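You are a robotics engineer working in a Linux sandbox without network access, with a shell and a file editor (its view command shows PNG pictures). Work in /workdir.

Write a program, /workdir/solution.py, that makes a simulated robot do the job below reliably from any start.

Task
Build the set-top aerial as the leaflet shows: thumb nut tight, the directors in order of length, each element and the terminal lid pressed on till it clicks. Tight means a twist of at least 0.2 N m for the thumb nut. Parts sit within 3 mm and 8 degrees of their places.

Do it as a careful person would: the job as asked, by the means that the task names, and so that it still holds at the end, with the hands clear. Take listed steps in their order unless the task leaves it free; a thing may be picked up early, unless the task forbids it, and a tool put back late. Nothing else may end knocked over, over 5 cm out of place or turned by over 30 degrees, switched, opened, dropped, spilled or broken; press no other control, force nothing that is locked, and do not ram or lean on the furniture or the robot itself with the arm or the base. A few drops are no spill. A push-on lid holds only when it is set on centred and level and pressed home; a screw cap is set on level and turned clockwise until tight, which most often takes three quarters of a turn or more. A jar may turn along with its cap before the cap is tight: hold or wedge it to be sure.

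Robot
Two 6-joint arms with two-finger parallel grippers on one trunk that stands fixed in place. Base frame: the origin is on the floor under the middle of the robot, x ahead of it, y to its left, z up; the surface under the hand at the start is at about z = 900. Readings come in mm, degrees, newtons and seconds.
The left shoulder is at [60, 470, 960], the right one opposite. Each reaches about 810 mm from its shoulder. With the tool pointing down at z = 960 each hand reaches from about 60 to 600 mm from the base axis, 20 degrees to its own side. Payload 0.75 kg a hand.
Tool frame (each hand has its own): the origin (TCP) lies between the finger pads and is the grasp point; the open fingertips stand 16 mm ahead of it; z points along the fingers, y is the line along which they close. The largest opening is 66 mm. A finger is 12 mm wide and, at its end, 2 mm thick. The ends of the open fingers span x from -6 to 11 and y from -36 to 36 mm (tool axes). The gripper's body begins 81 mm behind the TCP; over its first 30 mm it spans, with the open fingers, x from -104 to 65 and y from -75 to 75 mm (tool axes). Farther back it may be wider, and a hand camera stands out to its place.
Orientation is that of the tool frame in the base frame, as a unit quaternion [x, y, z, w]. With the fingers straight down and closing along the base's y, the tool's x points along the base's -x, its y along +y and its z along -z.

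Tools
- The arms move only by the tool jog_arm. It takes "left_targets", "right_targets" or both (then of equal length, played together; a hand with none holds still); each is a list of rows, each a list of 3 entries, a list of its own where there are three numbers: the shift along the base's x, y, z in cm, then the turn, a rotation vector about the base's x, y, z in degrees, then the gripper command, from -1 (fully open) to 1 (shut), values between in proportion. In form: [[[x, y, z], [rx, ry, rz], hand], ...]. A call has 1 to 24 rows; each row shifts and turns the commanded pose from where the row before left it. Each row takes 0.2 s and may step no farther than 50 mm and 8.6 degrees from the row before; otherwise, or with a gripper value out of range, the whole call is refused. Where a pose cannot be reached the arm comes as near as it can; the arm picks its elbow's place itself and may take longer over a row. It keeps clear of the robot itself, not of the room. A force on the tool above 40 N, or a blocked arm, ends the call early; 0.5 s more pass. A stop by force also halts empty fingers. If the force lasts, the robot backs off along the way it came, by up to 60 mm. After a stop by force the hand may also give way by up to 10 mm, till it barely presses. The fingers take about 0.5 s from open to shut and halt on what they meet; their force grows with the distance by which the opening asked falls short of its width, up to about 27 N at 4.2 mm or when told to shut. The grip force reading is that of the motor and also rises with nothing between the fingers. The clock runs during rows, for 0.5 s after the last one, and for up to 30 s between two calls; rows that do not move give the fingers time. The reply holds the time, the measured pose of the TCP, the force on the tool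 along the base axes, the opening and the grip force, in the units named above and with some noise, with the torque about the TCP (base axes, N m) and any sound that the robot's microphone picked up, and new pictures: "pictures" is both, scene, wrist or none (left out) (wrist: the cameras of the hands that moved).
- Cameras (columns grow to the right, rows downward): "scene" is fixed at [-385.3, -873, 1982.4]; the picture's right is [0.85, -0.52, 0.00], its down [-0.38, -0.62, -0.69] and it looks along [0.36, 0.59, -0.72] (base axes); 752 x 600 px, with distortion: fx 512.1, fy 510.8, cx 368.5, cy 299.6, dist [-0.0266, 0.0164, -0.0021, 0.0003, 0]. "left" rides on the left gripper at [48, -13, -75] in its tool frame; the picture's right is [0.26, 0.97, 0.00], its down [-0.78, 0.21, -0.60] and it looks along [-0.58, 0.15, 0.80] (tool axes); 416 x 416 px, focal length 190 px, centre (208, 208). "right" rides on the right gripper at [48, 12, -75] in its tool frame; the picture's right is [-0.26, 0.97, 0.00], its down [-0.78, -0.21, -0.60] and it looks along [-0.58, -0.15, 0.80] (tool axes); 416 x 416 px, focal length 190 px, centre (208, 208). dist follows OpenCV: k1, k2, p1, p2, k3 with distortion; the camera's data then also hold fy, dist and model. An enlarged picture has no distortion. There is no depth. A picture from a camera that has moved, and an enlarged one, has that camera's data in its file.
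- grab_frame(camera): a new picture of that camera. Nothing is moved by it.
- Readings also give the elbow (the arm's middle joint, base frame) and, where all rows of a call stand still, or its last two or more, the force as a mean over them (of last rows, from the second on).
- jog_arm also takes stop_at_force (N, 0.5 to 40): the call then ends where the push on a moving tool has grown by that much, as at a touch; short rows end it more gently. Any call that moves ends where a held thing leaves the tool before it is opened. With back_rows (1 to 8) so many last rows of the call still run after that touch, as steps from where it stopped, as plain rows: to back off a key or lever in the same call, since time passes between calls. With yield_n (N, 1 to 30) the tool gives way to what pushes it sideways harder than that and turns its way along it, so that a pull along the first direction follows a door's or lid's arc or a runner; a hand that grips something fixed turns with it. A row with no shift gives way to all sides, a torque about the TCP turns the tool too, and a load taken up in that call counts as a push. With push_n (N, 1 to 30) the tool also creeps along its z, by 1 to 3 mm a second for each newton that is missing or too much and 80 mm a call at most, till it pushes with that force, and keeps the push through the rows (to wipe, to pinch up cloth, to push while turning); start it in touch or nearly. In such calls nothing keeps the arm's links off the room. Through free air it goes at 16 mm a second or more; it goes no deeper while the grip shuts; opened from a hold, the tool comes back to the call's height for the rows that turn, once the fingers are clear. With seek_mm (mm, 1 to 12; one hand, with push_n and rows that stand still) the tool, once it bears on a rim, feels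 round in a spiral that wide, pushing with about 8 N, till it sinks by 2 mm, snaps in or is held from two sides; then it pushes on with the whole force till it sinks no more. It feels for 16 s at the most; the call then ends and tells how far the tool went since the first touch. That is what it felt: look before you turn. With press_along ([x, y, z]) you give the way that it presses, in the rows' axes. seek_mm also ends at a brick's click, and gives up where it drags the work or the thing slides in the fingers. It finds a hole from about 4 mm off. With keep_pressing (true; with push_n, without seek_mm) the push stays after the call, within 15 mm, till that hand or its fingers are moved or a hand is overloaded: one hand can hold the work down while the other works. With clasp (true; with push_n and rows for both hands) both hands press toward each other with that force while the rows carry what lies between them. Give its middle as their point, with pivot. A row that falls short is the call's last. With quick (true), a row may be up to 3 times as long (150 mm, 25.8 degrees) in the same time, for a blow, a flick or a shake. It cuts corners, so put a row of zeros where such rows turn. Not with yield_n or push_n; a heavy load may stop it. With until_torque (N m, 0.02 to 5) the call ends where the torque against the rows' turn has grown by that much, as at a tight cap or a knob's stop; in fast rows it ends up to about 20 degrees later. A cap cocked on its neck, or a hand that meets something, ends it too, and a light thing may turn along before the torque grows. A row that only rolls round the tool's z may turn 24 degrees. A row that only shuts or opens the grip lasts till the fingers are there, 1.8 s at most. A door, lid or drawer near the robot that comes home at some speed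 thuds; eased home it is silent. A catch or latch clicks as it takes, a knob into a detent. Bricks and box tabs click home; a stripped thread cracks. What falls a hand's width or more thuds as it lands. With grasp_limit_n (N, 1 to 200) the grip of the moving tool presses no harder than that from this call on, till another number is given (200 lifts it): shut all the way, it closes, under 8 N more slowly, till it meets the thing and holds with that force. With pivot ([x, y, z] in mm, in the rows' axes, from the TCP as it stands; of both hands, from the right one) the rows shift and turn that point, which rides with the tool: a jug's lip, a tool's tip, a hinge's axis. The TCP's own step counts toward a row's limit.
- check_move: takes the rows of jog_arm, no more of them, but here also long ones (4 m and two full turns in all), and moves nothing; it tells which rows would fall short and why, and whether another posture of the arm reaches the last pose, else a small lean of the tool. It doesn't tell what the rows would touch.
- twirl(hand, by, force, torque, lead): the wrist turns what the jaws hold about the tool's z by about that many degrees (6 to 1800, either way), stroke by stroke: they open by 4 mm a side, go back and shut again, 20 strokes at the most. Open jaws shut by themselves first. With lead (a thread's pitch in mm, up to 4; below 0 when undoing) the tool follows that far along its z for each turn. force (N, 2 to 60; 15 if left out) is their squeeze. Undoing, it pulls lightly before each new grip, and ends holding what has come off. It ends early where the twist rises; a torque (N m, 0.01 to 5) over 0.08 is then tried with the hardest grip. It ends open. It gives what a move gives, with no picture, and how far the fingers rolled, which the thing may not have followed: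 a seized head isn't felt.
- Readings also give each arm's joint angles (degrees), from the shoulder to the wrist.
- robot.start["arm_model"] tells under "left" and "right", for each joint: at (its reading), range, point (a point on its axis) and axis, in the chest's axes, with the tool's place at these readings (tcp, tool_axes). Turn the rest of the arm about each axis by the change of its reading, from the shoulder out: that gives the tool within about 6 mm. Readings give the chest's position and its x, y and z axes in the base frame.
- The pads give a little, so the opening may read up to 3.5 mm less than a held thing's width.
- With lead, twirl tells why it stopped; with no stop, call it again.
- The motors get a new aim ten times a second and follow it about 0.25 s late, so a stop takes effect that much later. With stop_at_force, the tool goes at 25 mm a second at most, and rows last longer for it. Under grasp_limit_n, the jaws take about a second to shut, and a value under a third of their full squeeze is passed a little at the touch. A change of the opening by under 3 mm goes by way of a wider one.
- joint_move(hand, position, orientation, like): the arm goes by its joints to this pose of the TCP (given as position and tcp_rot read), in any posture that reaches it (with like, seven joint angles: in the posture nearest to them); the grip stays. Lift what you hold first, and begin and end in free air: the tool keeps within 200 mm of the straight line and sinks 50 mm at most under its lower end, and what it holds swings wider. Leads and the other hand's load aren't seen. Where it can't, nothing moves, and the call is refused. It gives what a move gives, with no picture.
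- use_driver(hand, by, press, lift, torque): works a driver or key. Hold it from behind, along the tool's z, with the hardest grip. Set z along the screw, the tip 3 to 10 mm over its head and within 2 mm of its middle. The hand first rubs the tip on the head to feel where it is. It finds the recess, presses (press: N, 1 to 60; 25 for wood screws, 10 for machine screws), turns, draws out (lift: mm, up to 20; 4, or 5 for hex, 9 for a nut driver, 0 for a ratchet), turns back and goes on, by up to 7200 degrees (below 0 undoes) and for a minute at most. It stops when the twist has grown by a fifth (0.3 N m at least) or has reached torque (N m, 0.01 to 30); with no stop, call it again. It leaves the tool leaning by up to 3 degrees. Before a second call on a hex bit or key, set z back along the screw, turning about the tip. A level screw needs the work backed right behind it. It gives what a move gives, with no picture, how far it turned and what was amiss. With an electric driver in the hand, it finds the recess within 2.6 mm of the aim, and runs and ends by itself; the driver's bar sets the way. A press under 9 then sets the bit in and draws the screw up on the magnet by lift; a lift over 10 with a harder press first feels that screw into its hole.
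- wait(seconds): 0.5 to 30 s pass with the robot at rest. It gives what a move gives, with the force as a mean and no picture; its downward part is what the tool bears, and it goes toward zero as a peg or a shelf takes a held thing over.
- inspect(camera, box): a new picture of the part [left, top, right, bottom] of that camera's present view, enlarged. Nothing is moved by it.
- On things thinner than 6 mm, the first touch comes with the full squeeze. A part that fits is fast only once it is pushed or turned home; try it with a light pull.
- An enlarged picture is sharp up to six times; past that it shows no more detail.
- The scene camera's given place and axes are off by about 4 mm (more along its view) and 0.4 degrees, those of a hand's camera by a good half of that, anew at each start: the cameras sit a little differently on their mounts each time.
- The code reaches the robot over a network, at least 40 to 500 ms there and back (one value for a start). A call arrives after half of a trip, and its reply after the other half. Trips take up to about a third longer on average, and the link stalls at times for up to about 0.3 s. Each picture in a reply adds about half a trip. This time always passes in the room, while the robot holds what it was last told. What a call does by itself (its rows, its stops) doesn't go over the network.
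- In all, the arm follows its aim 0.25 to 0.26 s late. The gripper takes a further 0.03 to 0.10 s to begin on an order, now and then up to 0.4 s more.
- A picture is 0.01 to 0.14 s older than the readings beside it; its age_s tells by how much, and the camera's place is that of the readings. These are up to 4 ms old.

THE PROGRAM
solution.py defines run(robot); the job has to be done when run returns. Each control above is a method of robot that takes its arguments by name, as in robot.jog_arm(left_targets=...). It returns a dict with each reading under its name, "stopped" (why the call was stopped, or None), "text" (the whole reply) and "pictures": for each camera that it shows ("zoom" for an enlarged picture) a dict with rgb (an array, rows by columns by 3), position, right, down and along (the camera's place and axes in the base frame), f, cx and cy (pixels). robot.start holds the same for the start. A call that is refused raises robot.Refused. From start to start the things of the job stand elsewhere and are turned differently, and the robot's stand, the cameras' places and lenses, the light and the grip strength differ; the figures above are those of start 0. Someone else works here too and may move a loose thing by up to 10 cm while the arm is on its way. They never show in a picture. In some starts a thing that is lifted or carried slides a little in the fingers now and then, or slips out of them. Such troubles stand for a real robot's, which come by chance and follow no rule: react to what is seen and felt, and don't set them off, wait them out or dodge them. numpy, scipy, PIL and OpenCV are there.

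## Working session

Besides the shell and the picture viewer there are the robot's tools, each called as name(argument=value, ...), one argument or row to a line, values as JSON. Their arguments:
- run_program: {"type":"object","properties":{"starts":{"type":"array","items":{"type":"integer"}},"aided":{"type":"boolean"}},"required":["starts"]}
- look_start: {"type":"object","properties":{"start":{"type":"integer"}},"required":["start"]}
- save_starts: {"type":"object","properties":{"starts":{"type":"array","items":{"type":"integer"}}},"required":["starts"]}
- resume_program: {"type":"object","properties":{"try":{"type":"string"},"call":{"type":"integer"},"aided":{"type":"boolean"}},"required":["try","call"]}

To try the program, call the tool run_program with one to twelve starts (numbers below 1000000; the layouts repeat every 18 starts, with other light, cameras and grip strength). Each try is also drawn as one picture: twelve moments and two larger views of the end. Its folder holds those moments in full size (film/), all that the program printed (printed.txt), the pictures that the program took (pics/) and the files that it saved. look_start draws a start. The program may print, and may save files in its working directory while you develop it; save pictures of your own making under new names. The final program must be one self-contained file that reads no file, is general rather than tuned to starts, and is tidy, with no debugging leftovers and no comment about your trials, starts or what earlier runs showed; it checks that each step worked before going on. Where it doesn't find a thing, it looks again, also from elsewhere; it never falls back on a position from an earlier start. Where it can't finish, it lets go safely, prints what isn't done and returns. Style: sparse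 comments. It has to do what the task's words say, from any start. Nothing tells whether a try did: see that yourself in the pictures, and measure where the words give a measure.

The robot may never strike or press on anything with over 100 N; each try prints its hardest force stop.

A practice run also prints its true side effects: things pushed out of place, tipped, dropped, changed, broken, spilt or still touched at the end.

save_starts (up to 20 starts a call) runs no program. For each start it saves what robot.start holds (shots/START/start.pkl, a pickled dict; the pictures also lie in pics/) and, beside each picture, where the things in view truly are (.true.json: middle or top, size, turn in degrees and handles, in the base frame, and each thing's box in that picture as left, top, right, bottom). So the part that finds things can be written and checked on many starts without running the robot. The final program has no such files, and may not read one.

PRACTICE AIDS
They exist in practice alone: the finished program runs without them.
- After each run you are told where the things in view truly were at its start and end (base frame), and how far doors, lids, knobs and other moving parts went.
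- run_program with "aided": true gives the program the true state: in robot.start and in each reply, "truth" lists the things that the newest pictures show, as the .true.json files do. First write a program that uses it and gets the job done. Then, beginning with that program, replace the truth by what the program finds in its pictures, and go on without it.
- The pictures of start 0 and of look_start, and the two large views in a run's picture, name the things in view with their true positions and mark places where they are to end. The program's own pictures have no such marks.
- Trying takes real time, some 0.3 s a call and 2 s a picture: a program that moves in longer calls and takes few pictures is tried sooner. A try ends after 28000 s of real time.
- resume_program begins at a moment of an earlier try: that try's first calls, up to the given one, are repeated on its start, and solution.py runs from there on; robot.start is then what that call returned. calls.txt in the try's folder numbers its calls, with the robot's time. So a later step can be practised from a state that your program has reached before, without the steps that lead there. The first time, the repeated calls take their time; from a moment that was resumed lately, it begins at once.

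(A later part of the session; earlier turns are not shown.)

View /workdir/tmp/m.png

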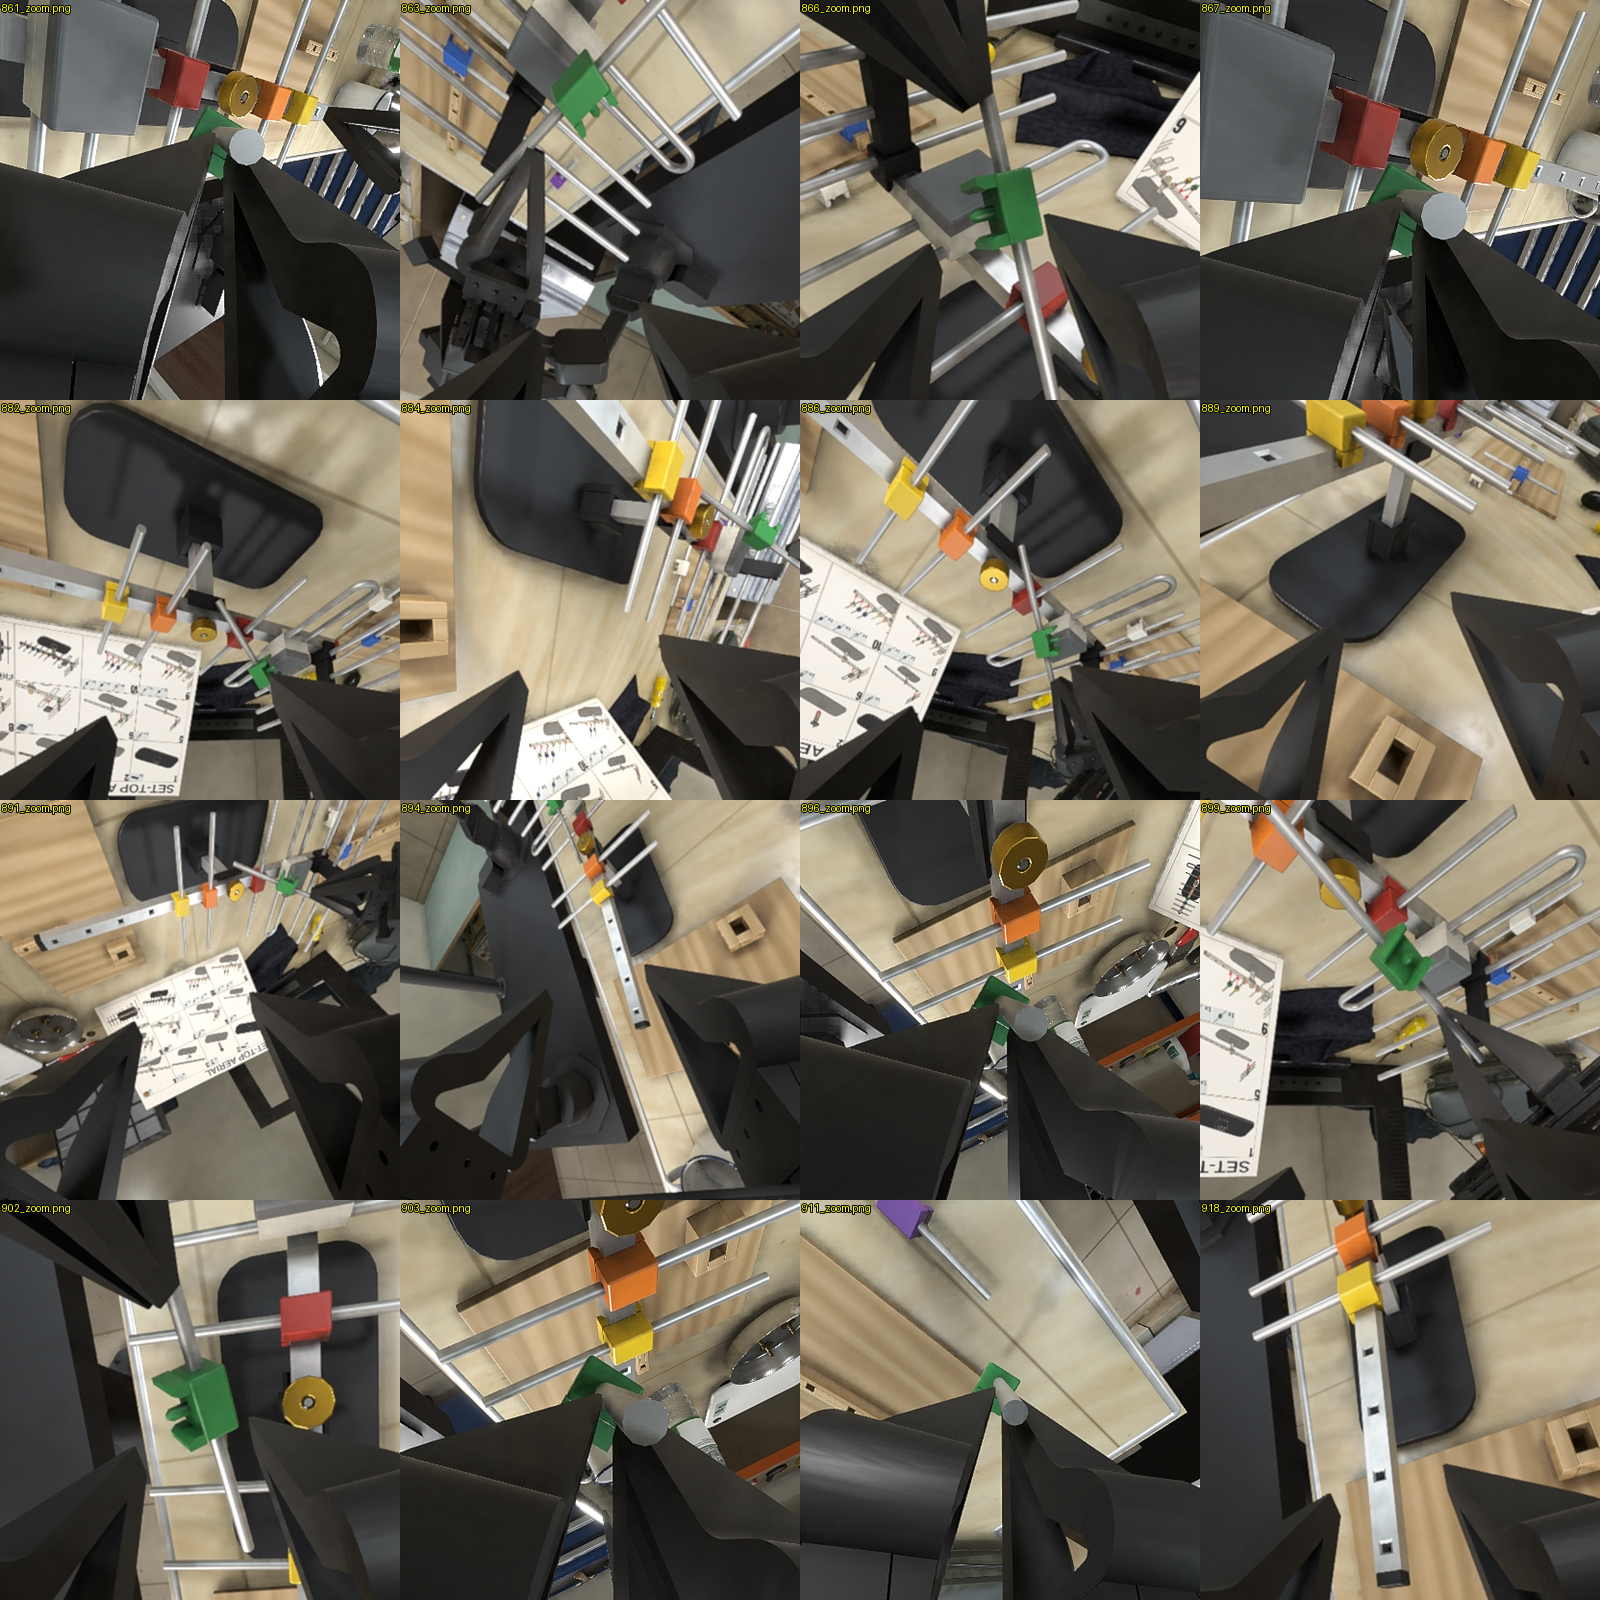

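```bash
cd /workdir; sed -n 2262,2610p dev/core.py
```

```text
ENTRIES = {"mast": 34, "boom": 31.3, "nut": 16.3, "lid": 6}  # the height over its seat at which a part first touches
CLICKING = ("reflector", "dipole", "lid", *DIRECTORS)
TIGHT, SNUG = 0.2, 0.31  # the least twist and the one aimed for, in N m beyond that of the free-running nut
NUT_WIDTH, PITCH, STROKE = 24.8, 1.0, 280


def key_point(body):
    """Where a part meets its seat, in the part's frame."""
    return STUD_HOLE * EX * (body.name == "boom")


class Builder(SitePlanner):
    """Fits the parts in the leaflet's order."""

    def __init__(self, robot):
        super().__init__(robot)
        self.felt = [0.0]  # the twists measured on the nut

    @property
    def tight(self):
        return max(self.felt) > TIGHT + 0.04 or sum(twist > TIGHT for twist in self.felt) >= 4

    def host(self, body):
        return self.bodies[SEATS[body.name][0]]

    def seat(self, body):
        return self.host(body).pose @ SEATS[body.name][1]

    def height(self, body):
        return apply(inv(self.seat(body)) @ body.pose, key_point(body))[2]

    def sits(self, body):
        """Whether the part is on its seat; the boom droops and the nut stands high until it is tight."""
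        seat, point = self.seat(body), key_point(body)
        gap = apply(body.pose, point) - apply(seat, point)
        turn = norm(offset(alike(body.name, body.pose), seat)[:, 3:]).min()
        high, askew = {"nut": (12, 22), "boom": (5.5, 11)}.get(body.name, (4.6 if body.name == "lid" else 5.5, 9))
        return norm(gap[:2]) < 6.5 and abs(gap[2]) < high and turn < askew

    def carry_along(self, host, before):
        """What is fitted on a part that has moved has moved with it."""
        for body in self.fitted:
            if self.host(body) is host:
                old, body.local = body.local, host.local @ inv(before) @ body.local
                self.carry_along(body, old)

    def track(self, body, views):
        """Brings the pose of a part of the aerial up to date, and tells whether it was seen there."""
        before, pivot = body.local, pose(key_point(body))
        bases = [before @ spin(0, -np.degrees(np.arcsin(before[2, 1])))]
        if body.name in SEATS:
            seats = alike(body.name, self.seat(body))
            bases.append(seats[norm(offset(seats, before)).argmin()])
        turns = [np.eye(4), *spin(2, np.array([-3, 3])), *spin(1, np.array([-7, -3.5, 3.5, 7]))]
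        starts = [base @ pivot @ turn @ inv(pivot) for base in bases for turn in turns[:7 if body.name in SEATS else 3]]
        guess = refit(body, starts, views, self.others(body), (4, 4, 3, 1, 1, 3),
                      lambda where: 0.002 * norm(offset(where @ pivot, before @ pivot)))
        if guess.support > 0.8 * SURE:
            body.adopt(guess)
            self.carry_along(body, before)
        return guess.support > 0.8 * SURE

    def review(self, body):
        radius, views = np.clip(norm(body.shape.high) + 20, 40, 240), []
        for _ in range(2):
            views.append(self.look(body.middle, radius, views, 40, [body]))
        if body.name in CLICKING:
            self.track(self.host(body), views)
        return self.track(body, views)

    def boom_reversed(self):
        """The foot looks the same both ways round; only the boom on it tells which is which."""
        site, boom, views = self.bodies["foot"].pose, self.bodies["boom"], []
        for _ in range(3):
            views.append(self.look(apply(site, 115 * EZ), 300, views, 60))
        stud = pose(key_point(boom))
        swings = [stud @ spin(2, yaw) @ spin(1, droop) @ inv(stud) for yaw in (-3, 0, 3) for droop in (0, 3.5, 7)]
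        supposed, reverse = (refit(boom, where @ swings, views, [], (4, 4, 4, 1, 3, 3), lambda _: 0).support
                             for where in layout(alike("foot", site))["boom"])
        return reverse > max(supposed + 0.08, 0.8 * SURE)

    def find_aerial(self):
        foot, before = self.bodies["foot"], self.bodies["foot"].local
        if not self.review(foot):
            self.locate(foot)
            foot.local = found = foot.local @ spin(2, 180 * (angle(before[:3, 0], foot.pose[:3, 0]) > 90))
            self.carry_along(foot, before)
            if self.bodies["boom"] in self.fitted and self.boom_reversed():
                foot.local = found @ spin(2, 180)
                self.carry_along(foot, found)
        for body in self.fitted[:2]:
            self.review(body)

    def watch(self, body, sides=2):
        """Measures a held part and its seat together, with its own hand's camera and with the other one's."""
        host, entry = self.host(body), ENTRIES.get(body.name, 9)
        point = apply(self.seat(body), key_point(body) + (entry + 6) * EZ)
        radius = {"nut": 32, "lid": 45}.get(body.name, 75)
        views = [self.zoom(body.holder, point, 0.8 * radius)]
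        for _ in range(sides):
            views.append(self.look(point, radius, views, 25, [body, host]))
        self.feel(body, views)
        if not self.track(host, views):
            self.find_aerial()
            return False
        before = host.local
        fit([body, host], views, self.others(body, host), (2.5, 1.5, 1.2), leeway=(2, 2, 2, 1, 1, 1))
        self.carry_along(host, before)
        return body.support > 0.7 * SURE

    def line_up(self, body, attempt):
        """Holds the part just over its seat; later attempts aim a little beside where the last one stuck."""
        arm, entry = body.holder, ENTRIES.get(body.name, 9)
        aside = spin(2, 137 * attempt)[:3, 0] * (1.1 if body.name == "boom" else 0.6) * np.sqrt(max(attempt - 1, 0))
        for _ in range(6):
            seen = self.watch(body, 1 if self.height(body) > entry + 10 else 2)
            goal = pose(aside - entry * EZ) @ self.seat(body) @ shift(z=entry) @ inv(body.local)
            error = offset(shift(z=entry + 5) @ goal, arm.tool)
            if not seen or norm(error[:2]) > 15 or norm(error[3:]) > 12:
                arm.follow(arm.line(shift(z=10) @ arm.tool, 5))
                self.hover(body)
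            elif norm(error * (1, 1, 0.5, 1, 1, 1)) > 3.5:
                arm.settle(shift(z=entry + 5) @ goal, 2, step=5)
            else:
                arm.settle(shift(z=entry + 3) @ goal, 0.7, step=3)
                return goal
        raise Trouble(f"the {body.name} does not line up with its seat")

    def hover(self, body):
        turned = self.carry(body, alike(body.name, self.seat(body)))
        body.local, body.holder.taken = alike(body.name, np.array([body.local, body.holder.taken]))[:, -turned]

    def lower(self, body, goal):
        """Lets a part down in short steps, and tells whether it went in."""
        arm, entry = body.holder, ENTRIES.get(body.name, 9)
        end = 7 if body.name == "nut" else 0
        for height in np.linspace(entry, end, 2 + int((entry - end) / 6))[1:]:
            arm.follow(arm.line(shift(z=height) @ goal, 2), free=False)
            if offset(arm.tool, goal)[2] > height + 2.5 and body.name not in CLICKING:
                pivot = shift(z=height) @ goal @ body.local @ pose(key_point(body))
                turns = np.sin(np.linspace(0, 4 * np.pi, 21)) * (12 if body.name == "nut" else 1.5)
                arm.follow(arm.along(pivot @ spin(2, turns) @ inv(pivot) @ shift(z=height) @ goal), free=False)
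            if offset(arm.tool, goal)[2] > height + 3.2:
                break
            # A boom that catches on the stud swings in the fingers instead of stopping the hand.
            if body.name == "boom" and self.watch(body, 1) and self.height(body) > height + 6:
                return False
        return offset(arm.tool, goal)[2] < end + 4.5

    def press(self, body, most):
        """Presses a held part on, harder and harder, square to the boom as that dips; tells whether it clicked."""
        arm, seats, trim = body.holder, alike(body.name, self.seat(body)), 0
        seat, socket = seats[norm(offset(seats, body.pose)).argmin()], self.bodies["foot"].pose @ shift(z=30)
        lever = (inv(socket) @ seat)[0, 3]
        for force in np.arange(3, most + 1, 1.5):
            sunk = max(2 - self.height(body), 0)
            if self.snapped or sunk > 6 + abs(lever) / 16 or arm.reading("contact_force")[2] > most + 11:
                break
            aim = socket @ spin(1, np.degrees(sunk * lever / (lever ** 2 + 80 ** 2))) @ inv(socket) @ seat
            aim[2, 3] = body.pose[2, 3]
            lag = arm.line(aim @ inv(body.local))[-1] - arm.q
            trim = np.clip(trim + 0.6 * lag, -2 * SOFTNESS, 2 * SOFTNESS)
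            arm.push(-force * aim[:3, 2], body.pose[:3, 3], lag + trim)
        # Easing off a part that has clicked would pry it loose again, so that one is let go of under pressure.
        for _ in range(0 if self.snapped else 2):
            arm.push(-1.0 * EZ, body.pose[:3, 3])
        return self.snapped

    def insert(self, body):
        arm = body.holder
        self.hover(body)
        for attempt in range(9 if body.name == "nut" else 5):
            goal, self.snapped = self.line_up(body, attempt), False
            inside = self.lower(body, goal)
            if body.name in CLICKING:
                inside = self.press(body, 10 if inside else 5) or self.watch(body) and self.sits(body)
            elif inside:
                arm.push(-2.5 * EZ, apply(body.pose, key_point(body)))
            if inside:
                arm.let_go()
                arm.back_off()
                return
            arm.follow(arm.line(shift(z=ENTRIES.get(body.name, 9) + 6) @ goal, 4))
        raise Trouble(f"the {body.name} does not go onto its seat")

    def press_again(self, body):
        grasps, where = Grasps(body.name, body.shape), self.seat(body)
        body.local, self.snapped, self.popped = where, False, False
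        cost = self.seat_costs(body, where, self.obstacles(body), turned=False) + grasps.costs
        if not np.isfinite(cost.min()):
            raise NoWay(f"no hand gets at the {body.name}")
        side, index = np.unravel_index((cost + self.whims(cost.shape)).argmin(), cost.shape)
        arm = self.arms[side]
        self.grip(arm, body, grasps.tools[index], grasps.widths[index])
        self.press(body, 15)
        arm.let_go()
        arm.back_off()
        body.local = where

    def seen_seated(self, body):
        return any(self.review(body) and self.sits(body) for _ in range(2))

    def on_aerial(self, body):
        """Whether a part that was let go of up on the aerial is still there."""
        if body.holder or body.local is None:
            return False
        return norm(offset(body.pose, self.seat(body))[:3]) < 30 and self.review(body)

    def fit_part(self, body):
        if self.setbacks:
            self.find_aerial()
        aloft = self.on_aerial(body)
        if not (aloft and self.sits(body)):
            site = self.bodies["foot"].pose
            if not aloft:
                self.uncover(body, site)
            try:
                self.fetch(body, self.seat_costs(body, self.seat(body), self.obstacles(body)))
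            except NoGrasp:
                self.move_aside(body, self.ghosts(site, body.name), self.onward_costs(body, site))
                raise
            self.insert(body)
            if not self.snapped and not self.seen_seated(body):
                raise Trouble(f"the {body.name} is not on its seat")
        if body.name in CLICKING:
            if not self.snapped and self.missing_clicks() >= 0:
                self.press_again(body)
            if not self.snapped and self.missing_clicks() >= 0:
                raise Trouble(f"the {body.name} has not clicked")
            body.local = self.seat(body)
        self.fitted.append(body)
        self.snapped = False

    def missing_clicks(self):
        return sum(body.name in CLICKING for body in self.fitted) - self.clicks

    def mend(self):
        """After a pop, presses the parts on again, the latest first, till every click is accounted for."""
        covered = [self.host(body) for body in self.fitted]
        suspects = [body for body in self.fitted if body.name in CLICKING and body not in covered]
        for _ in range(len(suspects) + 6):
            if not suspects or not (self.popped or self.missing_clicks() > 0):
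                break
            if not self.seen_seated(suspects[-1]):
                self.fitted.remove(suspects[-1])
                self.popped = False
            else:
                try:
                    self.press_again(suspects[-1])
                except NoWay as trouble:
                    print(f"Not sure of a click: {trouble}.")
            if not self.popped:
                suspects.pop()
        self.clicks, self.snapped = self.clicks + self.missing_clicks(), False

    def twist(self, arm):
        return np.mean([self.call("wait", seconds=0.5)[f"{arm.name}_moment"][2] for _ in range(3)])

    def has_nut(self, arm):
        """Whether the fingers are square on the nut and clear of the boom, whose rubbing would pass for twist."""
        over_boom = apply(arm.tool, FINGERTIP)[2] - self.seat(self.bodies["nut"])[2, 3]
        return abs(arm.width - NUT_WIDTH) < 3 and over_boom > 1.5

    def twist_home(self, arm, free_twist):
        """Turns on in small steps, measuring each, and bears down to keep the foot still."""
        level = arm.tool[2, 3]
        arm.push(-3.5 * EZ)
        for step in range(16):
            if not self.has_nut(arm):
                break
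            self.felt.append(self.twist(arm) - free_twist)
            if self.felt[-1] > SNUG or arm.margin(arm.tool) < -3 or (step > 4 and max(self.felt[-5:]) < 0.06):
                break
            sunk = max(level - arm.tool[2, 3], 0)  # pads that slip round the nut also slide down it, so the push eases
            level -= sunk
            arm.roll(np.clip(60 * (SNUG - self.felt[-1]), 4, 8), rise=sunk)
        arm.push((0, 0, 0))

    def stroke(self, arm, twists):
        """Grips the nut and turns it as far as the wrist goes, or till it is tight."""
        arm.set_opening(0)
        for _ in range(2):
            if abs(arm.width - NUT_WIDTH) > 3:
                raise Trouble("the fingers have no hold on the nut")
            if arm.roll(STROKE / 2, until_torque=0.11)["stopped"] or arm.reading("moment")[2] > np.median(twists) + 0.1:
                self.twist_home(arm, np.median(twists))
                break
            twists.append(arm.reading("moment")[2])
        arm.set_opening(NUT_WIDTH + SLACK)

    def tighten(self):
        nut, twists = self.bodies["nut"], [0.05]
        if self.setbacks:
            self.find_aerial()
        arm = min(self.arms, key=lambda arm: strain(arm, screwing_pose(arm, nut.pose)))
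        for strokes in range(16):
            if self.tight:
                return self.find_aerial()
            above, arm.opening = shift(z=12) @ screwing_pose(arm, nut.pose, 150), NUT_WIDTH + SLACK
            if strokes:
                arm.follow(arm.arc(arm.q, arm.ik(above)))
            else:
                self.move(arm, shift(z=6) @ above)
            nearly_tight = max(self.felt[-5:]) > 0.12  # then the nut goes to the middle of the pads, which hold best
            if strokes % 3 == 0 or nearly_tight:
                own = self.zoom(arm, nut.middle, 30)
                nut.local = levelled(nut.local, nut.local[2, 3])
                if not self.track(nut, [own, self.look(nut.middle, 40, [own], 25, [nut], [self.other(arm)])]):
                    raise Trouble("the nut is not where it was")
            arm.settle(screwing_pose(arm, nut.pose, 150) @ shift(-FINGERTIP[0] * nearly_tight), 1.5, step=5)
            self.stroke(arm, twists)
            arm.settle(pose(above[:3, 3] + 12 * self.tight * EZ, arm.tool[:3, :3]), 3.5, step=6)
            nut.local[2, 3] = max(nut.local[2, 3] - PITCH * STROKE / 360, self.seat(nut)[2, 3])
        raise Trouble("the nut does not get tight")

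    def remaining(self):
        return [name for name in SEATS if self.bodies[name] not in self.fitted]

    def build(self):
        self.survey()
        for name in MARKS:
            if self.bodies[name].support < 0.5:
                self.persist(self.locate, self.bodies[name], tries=3)
        self.persist(self.set_foot)
        for _ in range(2 * len(SEATS)):
            if not self.remaining():
                return
            name = self.remaining()[0]
            self.persist(self.fit_part, self.bodies[name])
            if name == "nut":
                self.persist(self.tighten)
            self.persist(self.mend)

    def finish(self):
        """Leaves the hands empty and clear of the aerial."""
        for arm in self.arms if self.room else ():
            with contextlib.suppress(Trouble):
                self.persist(self.rest, arm)


def run(robot):
    builder = Builder(robot)
    try:
        builder.build()
        print(f"The aerial is built; the thumb nut took a twist of {max(builder.felt):.2f} N m.")
    except SETBACKS as trouble:
        undone = builder.remaining() + ["tightening the nut"] * (not builder.tight)
        print(f"Stopped: {trouble}. Not done: {', '.join(undone) or 'making sure of every click'}.")
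    builder.finish()
```

```bash
cd /workdir; sed -n 138,380p dev/core.py; cat dev/drive.py dev/use
```

```text
SLACK = 16.0  # how much wider than a part the fingers open


class Trouble(Exception):
    """A step did not go as it should."""


class NoWay(Trouble):
    """The arms cannot do a step as things stand."""


class NoGrasp(NoWay):
    """No grasp leads from where a part lies to where it is wanted."""


class Lost(Trouble):
    """A part is nowhere on the table."""


SETBACKS = Trouble, ValueError, IndexError  # the last two arise where a search is left with nothing to choose from


def fingers_down(yaw=0.0, pitch=0.0, roll=0.0):
    return spin(2, yaw) @ spin(1, 180 + np.asarray(pitch)) @ spin(0, roll)


class Arm:
    """One arm. Poses are true ones: the readings corrected by the calibration."""

    def __init__(self, rig, name):
        self.rig, self.name, self.side = rig, name, 1 if name == "left" else -1
        start = rig.state
        model = start["arm_model"][name]
        chest = np.round(start["chest position"])
        self.shoulder = chest + model["point"][1]
        tool = pose(chest + model["tcp"], Rotation.from_matrix(np.transpose(model["tool_axes"])).as_matrix())
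        picture = start["pictures"][name]
        self.given_mount = inv(tool) @ camera_pose(picture)
        self.f, self.centre = picture["f"], np.array([picture["cx"], picture["cy"]])
        self.errors = np.zeros(17)      # joint offsets, the camera's shift and turn, the shoulder's shift and tilt
        self.slack = np.zeros(6)        # where each joint lies in its friction band, -1 to 1
        self.read_motors()
        self.command = self.lead(self.q, self.slack)
        self.opening = FULL_OPENING
        self.held, self.taken, self.held_width = None, None, 0.0
        self.table_tone = np.zeros(3, np.float32)

    @property
    def base(self):
        return pose(self.shoulder + self.errors[12:15]) @ spin(0, self.errors[15]) @ spin(1, self.errors[16])

    def fk(self, q):
        return forward(q, self.base, self.side)[2]

    def ik(self, T):
        return inverse(T, self.base, self.side)

    def reading(self, key):
        return np.array(self.rig.state[f"{self.name}_{key}"], float)

    def read_motors(self):
        read = pose(self.reading("position"), Rotation.from_quat(self.reading("tcp_rot")).as_matrix())
        self.motors = inverse(read, pose(self.shoulder), self.side)

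    @property
    def q(self):
        return self.motors + self.errors[:6]

    @property
    def tool(self):
        return self.fk(self.q)

    @property
    def mount(self):
        return pose(self.errors[6:9], rot(self.errors[9:12])) @ self.given_mount

    @property
    def width(self):
        return float(self.reading("width"))

    def margin(self, T):
        """Degrees left to the nearest joint limit; negative out of reach."""
        q = self.ik(T) - self.errors[:6]
        return np.minimum(q - JOINT_LOW, JOINT_HIGH - q).min(-1)

    def lead(self, q, slack):
        """The command that holds the joints at these angles against their sag and friction."""
        reach = norm(forward(q, np.eye(4), self.side)[1][:2, 3]) / 1000
        sag, band = (0, 0.3 - 2.8 * reach, -0.52, 0, 0, 0), (0.15, 0.08 + 1.5 * reach, 0.38, 0.12, 0.17, 0.1)
        return forward(q - self.errors[:6] + sag + np.multiply(band, slack), pose(self.shoulder), self.side)[2]

    def give(self, force, point=None):
        """How far the joints yield when the tool exerts a force at a point."""
        local = np.zeros(3) if point is None else apply(inv(self.tool), point)
        levers = np.degrees(apply(self.fk(self.q + 0.01 * np.eye(6)), local) - apply(self.tool, local)) / 10
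        return SOFTNESS * (levers @ force)

    def rows_to(self, command):
        step, self.command = offset(command, self.command), command
        n = int(max(norm(step[:3]) / 49, norm(step[3:]) / 8.5)) + 1
        return [[list(step[:3] / 10 / n), list(step[3:] / n), 1 - 2 * self.opening / FULL_OPENING]] * n

    def rows(self, path):
        rows = []
        for before, q in zip([self.q, *path], path):
            self.slack = np.clip(self.slack + (q - before) / 0.04, -1, 1)
            rows += self.rows_to(self.lead(q, self.slack))
        return rows

    def push(self, force, point=None, trim=0.0):
        """Bear on what the tool touches with about this force; with none, go slack."""
        give, start = self.give(np.array(force, float), point), self.command
        self.slack = np.clip(give / 0.3, -1, 1)
        way = offset(self.lead(self.q + give + trim, self.slack), start)
        rows = [row for share in (1 / 3, 2 / 3, 1) for row in self.rows_to(nudged(start, share * way))]
        return self.rig.play({self: rows}, free=False)

    def line(self, goal, step=40.0, turn=6.0):
        """Joint angles along the straight way to a pose, as far as the arm reaches."""
        way = offset(goal, self.tool)
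        n = int(max(norm(way[:3]) / step, norm(way[3:]) / turn)) + 1
        return self.along(nudged(self.tool, way * np.arange(1, n + 1)[:, None] / n))

    def along(self, tools):
        reached = self.margin(tools) > -15
        return self.ik(tools[reached]) if reached.any() else [self.q]

    def arc(self, start, goal, step=32.0, turn=5.6):
        """Joint angles from one set to another, with a soft beginning and end."""
        probe = self.fk(np.linspace(start, goal, 13))
        way = offset(probe[1:], probe[:-1])
        share = np.linspace(0, 1, int(max(norm(way[:, :3]).sum() / step, norm(way[:, 3:]).sum() / turn)) + 4)[1:]
        return start + np.outer(share ** 2 * (3 - 2 * share), goal - start)

    def follow(self, path, **options):
        return self.rig.play({self: self.rows(path)}, **options)

    def settle(self, goal, tolerance=1.0, step=12.0):
        """Goes straight to a pose through free air, correcting till it is there."""
        for attempt in range(3):
            self.follow(self.line(goal, step))
            error = norm(offset(self.tool, goal)[:3] * (1, 1, 0.6))
            if error < tolerance:
                return
            if attempt and error > 7:
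                raise Trouble(f"the {self.name} hand is held up")

    def roll(self, turn, rise=0.0, **options):
        """Turns the tool clockwise about its own axis."""
        return self.rig.play({self: self.rows_to(shift(z=rise) @ self.command @ spin(2, turn))}, free=False, **options)

    def set_opening(self, opening):
        self.opening = min(opening, FULL_OPENING)
        self.rig.play({self: self.rows_to(self.command) * 2}, free=False)

    def take(self, body, local):
        if body.holder:
            body.holder.held = None
        body.local, body.holder = local, self
        self.held, self.taken, self.held_width = body, local, self.width

    def forget_load(self):
        if self.held:
            self.held.local, self.held.holder, self.held = self.held.pose, None, None

    def let_go(self):
        self.forget_load()
        self.set_opening(self.width + SLACK)

    def back_off(self, distance=35.0):
        self.follow(self.line(self.tool @ shift(z=-distance), 10))


def camera_pose(picture):
    axes = np.stack([picture["right"], picture["down"], picture["along"]], 1)
    return pose(picture["position"], Rotation.from_matrix(axes).as_matrix())


class Rig:
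    """The link to the robot, with its latest readings."""

    def __init__(self, robot):
        self.robot, self.state = robot, dict(robot.start)
        self.arms = [Arm(self, "left"), Arm(self, "right")]
        self.snapped = self.popped = False  # whether a part was heard to click on, or to pop off, lately
        self.clicks = 0                     # how many parts have clicked and not popped off

    def other(self, arm):
        return self.arms[1 - self.arms.index(arm)]

    def call(self, control, **arguments):
        try:
            reply = getattr(self.robot, control)(**arguments)
        except self.robot.Refused as refusal:
            raise Trouble(f"a call was refused ({refusal})") from refusal
        self.state.update(reply)
        heard = str(reply.get("heard"))
        self.snapped |= "snap" in heard
        self.popped |= "pop" in heard
        self.clicks += heard.count("snap") - heard.count("pop")
        for arm in self.arms if "left_position" in reply else ():
            arm.read_motors()
        for arm in self.arms:
            if arm.held and arm.width < 0.45 * arm.held_width:
                name = arm.held.name
                arm.forget_load()
                raise Trouble(f"the {name} slipped out of the fingers")
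        return reply

    def play(self, rows, free=True, **options):
        count = max(len(r) for r in rows.values())
        rows = {arm: r + [[[0, 0, 0], [0, 0, 0], r[-1][2]]] * (count - len(r)) for arm, r in rows.items()}
        done = False
        try:
            for i in range(0, count, 24):
                reply = self.call("jog_arm", **{f"{a.name}_targets": r[i:i + 24] for a, r in rows.items()}, **options)
                if reply["stopped"]:
                    break
            done = not reply["stopped"]
        finally:
            for arm in rows if free or not done else ():
                arm.command = arm.lead(arm.q, arm.slack)
        return reply


# ---------------------------------------------------------------- pictures

PAD = np.array([(-1.6, 0, 16), (8.6, 0, 16), (-12.8, 3.05, -15), (14.2, 3.05, -15), (0, 6, -15)])
FINGER = np.array([(-1.6, 0, 16), (8.6, 0, 16), (-1.6, 2, 16), (8.6, 2, 16)] + [
    (s * x, y, z) for s in (-1, 1)
    for x, y, z in [(21.5, 6.5, -50), (22, 26, -42), (22, 29, -55), (17, 8, -72), (17, 27, -72)]])
TONE_AXES = np.float32([(1 / 3, 1 / 3, 1 / 3), (1, 0, -1), (-0.5, 1, -0.5)])
PAINTS = {  # usual tone, and how far it varies
    "red": (-0.6, 0.55, -0.31, 0.75, 0.25, 0.12), "orange": (-0.45, 0.72, -0.04, 0.7, 0.33, 0.08),
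    "yellow": (-0.4, 0.74, 0.27, 0.7, 0.33, 0.13), "green": (-0.6, -0.25, 0.36, 0.75, 0.22, 0.18),
    "blue": (-0.5, -0.87, -0.11, 0.7, 0.4, 0.09), "purple": (-0.5, -0.36, -0.4, 0.7, 0.18, 0.18),
    "white": (-0.05, -0.17, -0.03, 0.7, 0.07, 0.05), "metal": (0.05, -0.22, -0.04, 0.7, 0.1, 0.05),
    "grey": (-0.33, -0.24, -0.045, 0.5, 0.08, 0.05), "slate": (-0.95, -0.24, -0.05, 0.45, 0.1, 0.06),
    "black": (-1.25, -0.2, -0.04, 0.65, 0.14, 0.06), "brass": (-0.35, 0.72, 0.21, 0.8, 0.35, 0.12),
    "tube": (-0.15, -0.14, -0.03, 0.65, 0.16, 0.05), "wood": (-0.15, 0.18, -0.01, 0.6, 0.12, 0.06),
    "warm": (-0.3, 0.85, 0.1, 0.9, 0.45, 0.45), "cool": (-0.5, -0.85, 0, 0.9, 0.35, 0.45),
    "table": (-0.1, 0.02, 0, 0.6, 0.11, 0.05)}

"""development wrapper: logging, truth comparison, checkpoints"""
import os; os.environ['OMP_NUM_THREADS']=os.environ['OPENBLAS_NUM_THREADS']='1'
import sys,time,pickle,traceback,resource,json
from core import *
import core
from rec import Rec
cv2.setNumThreads(1)
np.set_printoptions(precision=1,suppress=True,linewidth=200)
NM={'aerial foot':'foot','thumb nut':'nut','terminal lid':'lid','lid':'cap'}; LEN={v:k for k,v in DIRECTORS.items()}
def tname(t): return LEN.get(int(max(t['size'])),'?') if t['name']=='director' else NM.get(t['name'],t['name'])
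def ps(T): return 'None' if T is None else f'({T[0,3]:.1f} {T[1,3]:.1f} {T[2,3]:.1f} y{heading(T[:3,0]):.0f} t{angle(T[:3,2],EZ):.1f})'
def short(a):
    if isinstance(a,(Body,Arm)): return a.name
    if isinstance(a,np.ndarray): return ps(a) if a.shape==(4,4) else str(a) if a.size<7 else f'<{a.shape}>'
    if isinstance(a,View): return f'v{getattr(a,"n","")}'
    if isinstance(a,(list,tuple)): return '['+' '.join(map(short,a[:5]))+']'
    if isinstance(a,float): return f'{a:.2f}'
    return getattr(a,'__name__',str(a))[:30]
LOGGED='survey locate examine grip close_on feel hand_over meeting fetch carry put_down move_aside withdraw persist choose_site clear slide set_foot track review find_aerial watch line_up lower press insert press_again twist twist_home tighten rest'.split()
def state(b):
    return dict(arms=[{k:(getattr(a,k) if k!='held' else a.held and a.held.name) for k in('errors','slack','command','opening','held','taken','held_width','table_tone')} for a in b.arms],
      bodies={n:(x.local,x.support) for n,x in b.bodies.items()},room=b.room,fitted=[x.name for x in b.fitted],tight=b.tight,clicks=b.clicks,cal=b.calibration and (b.calibration.expected,b.calibration.certainty))
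def restore(b,s):
    for n,(l,su) in s['bodies'].items(): b.bodies[n].local,b.bodies[n].support=l,su
    for a,d in zip(b.arms,s['arms']):
        a.__dict__.update(d); a.errors=np.r_[a.errors,0,0][:17]
        if a.held: a.held=b.bodies[a.held]; a.held.holder=a; a.taken=d.get('taken',a.held.local)
    c=b.calibration=Calibration.__new__(Calibration); c.arms=b.arms; c.expected,c.certainty=s.get('cal') or (c.errors,25*np.diag(c.SPREAD**-2))
    b.room,b.felt,b.clicks=s['room'],[1.0*s['tight']],s.get('clicks',sum(n in CLICKING for n in s['fitted'])); b.fitted=[b.bodies[n] for n in s['fitted']]
def instrument(cls,P,truth=lambda b:'',ck=None,names=LOGGED,case=None):
    depth=[0]
    def wrap(name):
        f=getattr(cls,name)
        def g(self,*a,**k):
            quiet=name in('feel','track','twist','rest','meeting','watch'); t=time.process_time()
            if name=='persist' and depth[0]==0 and ck: ck(self,'_'.join(map(short,a)))
            head=' '*depth[0]+name+' '+' '.join(map(short,a))
            if not quiet: P('>'+head)
            if case and name in('feel','track','examine','locate','grip'): case(self,name,a)
            depth[0]+=1
            try: r=f(self,*a,**k)
            except Trouble as e: P('!'+head,'::',e); raise
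            finally: depth[0]-=1
            b=next((x for x in a if isinstance(x,Body)),None); t=time.process_time()-t
            info=f'{ps(b.pose)} s{b.support:.2f} {truth(b)}' if b is not None and b.local is not None and name in('feel','track','examine','watch','lower','press','grip','put_down','insert') else ''
            if info or r is not None or t>2 or quiet: P('<'+head,'->',short(r) if r is not None else '',info,f'{t:.0f}s'*(t>2))
            if name=='survey':
                for b in self.bodies.values(): P('  =',b.name,ps(b.local),f'{b.support:.2f}',truth(b))
            return r
        g.__name__=name; setattr(cls,name,g)
    for n in names:
        if hasattr(cls,n): wrap(n)
LIMIT=4300
DROPTEST=os.path.exists('/workdir/tmp/droptest')
def drop_test(r,first,logged):
    """practice only: the fingers open once in mid-carry, to try the recovery"""
    if norm(np.subtract(pickle.load(open('/workdir/shots/1800/start.pkl','rb'))['left_position'],first['left_position']))<.5: return
    rng=np.random.default_rng(int(abs(first['left_position'][0])*7+abs(first['right_position'][1])*1000))
    todo=[*rng.choice(['mast','boom','nut','reflector','dipole','lid'],3,replace=False),'red','orange','yellow']; r.P('DROPS',todo)
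    def call(self,c,**k):
        for a in self.arms:
            rows=k.get(a.name+'_targets')
            if rows and a.held and a.held.name in todo and not self.other(a).held and sum(norm(np.array(x[0])) for x in rows)>6 and len(rows)>5:
                todo.remove(a.held.name); i=int(rng.uniform()**1.5*(len(rows)-3)); r.P('DROP',a.held.name,i,len(rows)); print('drop',a.held.name,end='; ')
                held,a.held=a.held,None; g=1-2*min(a.width+8,66)/66
                logged(self,c,**{a.name+'_targets':rows[:i]+[[x[0],x[1],g] for x in rows[i:i+2]]+[[[0,0,0],[0,0,0],g]]}); a.held=held
                a.command=a.lead(a.q,a.slack)
                logged(self,c,**{a.name+'_targets':[[[0,0,0],[0,0,0],1]]*2}); raise Trouble('drop test: still holds something')
        return logged(self,c,**k)
    Rig.call=call
    persist=Builder.persist
    def skipping(self,step,*a,**k):
        try: return persist(self,step,*a,**k)
        except Trouble as e:
            if step.__name__!='fit_part' or a[0].name not in CLICKING or a[0].holder: raise
            r.P('GAVE UP',a[0].name,e); print('GAVE UP',a[0].name,end='; ')
            gone.extend([a[0].name]+['lid']*(a[0].name=='dipole'))
    gone=[]; rem=Builder.remaining; Builder.remaining=lambda self:[n for n in rem(self) if n not in gone]
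    Builder.persist=skipping
    return 'fit_part_green'
def drive(robot,resume=None,until=None):
    if resume and ' ' in resume:
        resume=min(resume.split(),key=lambda f:sum(norm(np.subtract(pickle.load(open(f,'rb'))['last'][k],robot.start[k])) for k in('left_position','right_position')))
    s=pickle.load(open(resume,'rb')) if resume else None
    r=Rec(robot,s['n'] if s else 0,s and s['last']); known={}
    if s: r.start={**s['start'],**{k:v for k,v in r.last.items() if k not in('pictures','arm_model')}}
    first=s['start'] if s else dict(robot.start); pickle.dump(first,open('start.pkl','wb'))
    def truth(b):
        if b.name not in known or b.local is None: return ''
        t,n=known[b.name]; c=np.array([*t['centre'][:2],np.mean(t['foot_top_z'])])
        return f"[true{'' if n==r.n else ' old'} d{b.middle-c} y{t['yaw']:.0f} t{t['tilt']:.1f}]"
    call=Rig.call
    def logged(self,c,**k):
        try: return call(self,c,**k)
        finally:
            for t in self.state.pop('truth',None) or (): known[tname(t)]=t,r.n
    Rig.call=logged
    if DROPTEST: until=drop_test(r,first,logged) or until
    init=View.__init__
    def vinit(self,arm,p): init(self,arm,p); self.n=p.get('call')
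    View.__init__=vinit
    class Stop(Exception): pass
    def ck(b,label):
        if label.startswith(('mend','rest','<','locate')): return
        pickle.dump({**state(b),'n':r.n,'last':{k:v for k,v in r.last.items() if k!='pictures'},'start':first},open(f'ck_{r.n}_{label}.pkl','wb'))
        r.P(f'== {label} call {r.n} time {b.state["time"]:.0f} real {time.time()-r.t0:.0f} cpu {time.process_time():.0f}')
        if until and label.endswith(until): raise Stop
    cases=open('cases.pkl','wb')
    def case(b,name,a):
        pickle.dump((r.n,name,[x.name if hasattr(x,'name') else [v.n for v in x] if isinstance(x,list) else x for x in a],{**state(b),'room':None},{k:v for k,v in r.last.items() if k not in('pictures','arm_model','text')},dict(known)),cases); cases.flush()
        if time.time()-r.t0>LIMIT: print('CUT'); raise Stop
    instrument(Builder,r.P,truth,ck,case=case)
    if s:
        Builder.survey=lambda self:(restore(self,s),[setattr(x,'support',max(x.support,.5)) for x in self.bodies.values()])
        if 'set_foot' not in resume: Builder.set_foot=lambda self:'tighten' in resume and self.tighten()
    said=[]; core.print=lambda t:(r.P('PRINT',t),said.append(t))
    try: core.run(r)
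    except Stop: pass
    except Exception: r.P(traceback.format_exc()); print(traceback.format_exc()[-900:])
    print(len(said),'prints:',' | '.join(t.replace('Trying again: ','') for t in list(dict.fromkeys(said))[-4:])[-300:])
    print(f'calls {r.n} real {time.time()-r.t0:.0f} cpu {time.process_time():.0f} mem {resource.getrusage(0).ru_maxrss>>10}')
#!/bin/sh
# use [checkpoint|-] [until]
cd /workdir; python dev/build.py
R=None; [ -n "$1" ] && [ "$1" != - ] && R="'$(echo $(realpath $1))'"
U=None; [ -n "$2" ] && U="'$2'"
cat > solution.py <<X
import sys; sys.path.insert(0,'/workdir/dev')
from drive import drive
def run(robot): drive(robot,$R,$U)
X
```

```bash
cd /workdir; dev/lg 048_start1827 590 630 1; cat dev/t_case.py; cat dev/mocks
```

```text
#590 R [370.6 4.6 1108.6] F[-4.6 -5.6 -3.3] w34.0/0.0 
#591 R [371.6 5.7 1110.8] F[-4.3 -8.3 -4.1] w34.0/0.0 
#592 R [372.0 5.1 1111.4] F[-4.4 -7.0 -0.5] w16.9/31.8 
#593 L [375.9 89.1 1125.9] F[0.0 0.9 0.8] w20.5/0.1 
#594 L [362.0 100.6 1155.2] F[1.1 -1.6 -2.6] w20.5/0.0 
594 < hand_over red  -> 6 2s
594 > insert red
#595 R [391.2 -130.1 1166.9] F[-2.0 -4.4 -4.2] w16.8/31.9 
#596 R [387.7 -108.7 1207.6] F[-3.2 -5.7 -5.0] w16.8/32.4 
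#597 R [408.0 -74.5 1063.1] F[0.3 0.3 2.4] w16.8/31.6 
#599 L [267.8 61.3 1173.5] F[2.3 -6.3 1.8] w20.5/0.0 
600 < feel red [v598 v600] -> (414.5 -79.4 1047.9 y-95 t2.0) s0.47 [d[-4.5 -1.3 0.9] y85 t2.0] 
600 < track boom [v598 v600] -> True (403.7 -170.2 1009.5 y-95 t1.3) s0.83 [d[-4.3 -1. 0.5] y-95 t1.0] 
600 < watch red 1 -> True (414.6 -79.4 1047.9 y-95 t2.1) s0.47 [d[-4.5 -1.3 0.9] y85 t2.0] 
#601 R [405.4 -72.6 1048.9] F[3.7 6.5 0.2] w16.8/32.0 
#603 L [452.1 103.3 1107.6] F[-8.1 3.8 -3.6] w20.5/0.1 
#604 L [467.0 113.7 1121.2] F[-5.1 2.5 -1.4] w20.5/0.0 
#606 L [323.3 107.4 1117.3] F[1.2 -6.3 0.9] w20.5/0.1 
#607 L [256.0 90.7 1118.7] F[1.7 -6.2 1.7] w20.5/0.0 
608 < feel red [v602 v605 v608] -> (411.2 -77.7 1038.3 y-95 t1.5) s0.54 [d[-4.8 -1.7 1.3] y85 t2.0] 
608 < track boom [v602 v605 v608] -> True (403.8 -171.3 1009.9 y-95 t1.2) s0.68 [d[-4.2 -2.1 0.9] y-95 t1.0] 
608 < watch red 2 -> True (411.3 -77.7 1038.3 y-95 t1.6) s0.52 [d[-4.6 -1.6 1.3] y85 t2.0] 
#609 R [403.7 -75.0 1047.2] F[6.6 9.9 2.3] w16.8/31.8 
#610 R [404.1 -74.9 1042.4] F[5.8 10.8 3.8] w16.8/32.3 
#611 R [403.7 -74.2 1036.9] F[4.5 6.2 5.8] w16.8/32.3 
611 < lower red (400.1 -79.0 1038.9 y-5 t149.4) -> True (411.0 -78.5 1024.2 y-94 t1.3) s0.52 [d[-5.1 -1.4 1.2] y86 t1.0] 
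#612 R [402.3 -74.9 1036.8] F[0.5 -1.4 6.1] w16.9/32.2 ['heard: snap']
612 < press red 10 -> True (409.3 -79.2 1023.9 y-94 t1.1) s0.52 [d[-4.7 -1.1 0.9] y86 t1.0] 
#613 R [402.4 -74.0 1037.3] F[0.9 1.1 0.5] w32.8/0.1 ['heard: pop']
#614 R [384.0 -72.8 1066.3] F[1.2 0.5 -3.7] w32.8/0.0 
614 < insert red -> (409.3 -79.2 1023.9 y-94 t1.1) s0.52 [d[-6.7 -2.1 0.4] y85 t1.0] 3s
#615 R [259.0 -122.7 1180.8] F[1.7 5.6 3.4] w32.8/0.1 
#617 L [320.3 98.3 1141.7] F[-2.6 3.7 -2.9] w20.5/0.1 
#618 L [311.9 75.3 1177.5] F[-2.8 2.9 -4.0] w20.5/0.0 
619 < track boom [v616 v619] -> True (404.5 -169.6 1009.4 y-95 t1.1) s0.66 [d[-3.5 -0.5 0.4] y-95 t1.0] 
619 < track red [v616 v619] -> True (411.5 -77.0 1023.9 y-96 t1.3) s0.68 [d[-4.5 0. 0.4] y85 t1.0] 
619 < review red -> True 
619 > press_again red
619 > grip right red (0.0 -6.8 17.7 y90 t160.0) 18
#620 L [294.6 332.5 1192.0] F[3.3 -3.0 3.0] w20.5/0.1 
#621 L [277.3 368.9 1191.7] F[2.2 -1.6 1.5] w20.5/0.1 
#622 R [397.2 -71.7 1070.6] F[-5.8 -7.8 -4.8] w33.7/0.1 
#624 R [402.3 -72.1 1057.0] F[0.6 1.6 3.2] w33.7/0.0 
#625 R [408.3 -72.6 1038.8] F[0.0 1.7 3.6] w33.7/0.1 
#626 R [409.2 -73.4 1038.1] F[0.6 0.9 3.7] w17.0/32.2 
#627 R [409.9 -73.3 1037.2] F[4.6 5.6 13.5] w17.0/31.5 ['heard: snap']
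627 < press red 15 -> True (412.6 -77.7 1022.2 y-95 t1.5) s0.68 [d[-4.4 -1.7 0.7] y85 t2.0] 
#628 R [409.5 -73.1 1038.1] F[1.5 1.9 1.5] w32.9/0.0 
#629 R [398.7 -71.6 1068.5] F[-5.1 -7.6 -4.4] w32.9/0.0 
629 == fit_part_orange call 629 time 1366 real 2191 cpu 283
629 > locate orange
#630 L [341.0 425.9 1120.3] F[2.4 -1.5 2.9] w20.5/0.0 
from off import *
run,n=sys.argv[1],int(sys.argv[2])
b=builder_of(run); c=[c for c in cases_of(run) if c[0]==n and c[1]=='feel'][0]
body,views=at_case(b,c); before=body.local
g=body.at(before); fit([g],views,b.others(body),(3,1.5,1.2),(5,.7,5,1,9,1)); print('stay',g.support,offset(g.local,before),[(round(support([t]),2),t.slide) for t in g.traces])
ims=[draw(v,[g],b.others(body),crop=400) for v in views]
b.feel(body,views); print(body.support,offset(body.local,before),[(round(support([t]),2),t.slide) for t in body.traces])
ims+=[draw(v,[body],b.others(body),crop=400) for v in views]
show(ims,len(views))
#!/bin/sh
cd /workdir/dev; python build.py; echo ${@:-$(seq 0 17)} | tr ' ' '\n' | xargs -P2 -I{} sh -c 'sleep 0.$(( {} % 2 * 7 )); timeout 400 python mock.py {} 2>&1 | tail -3'
```

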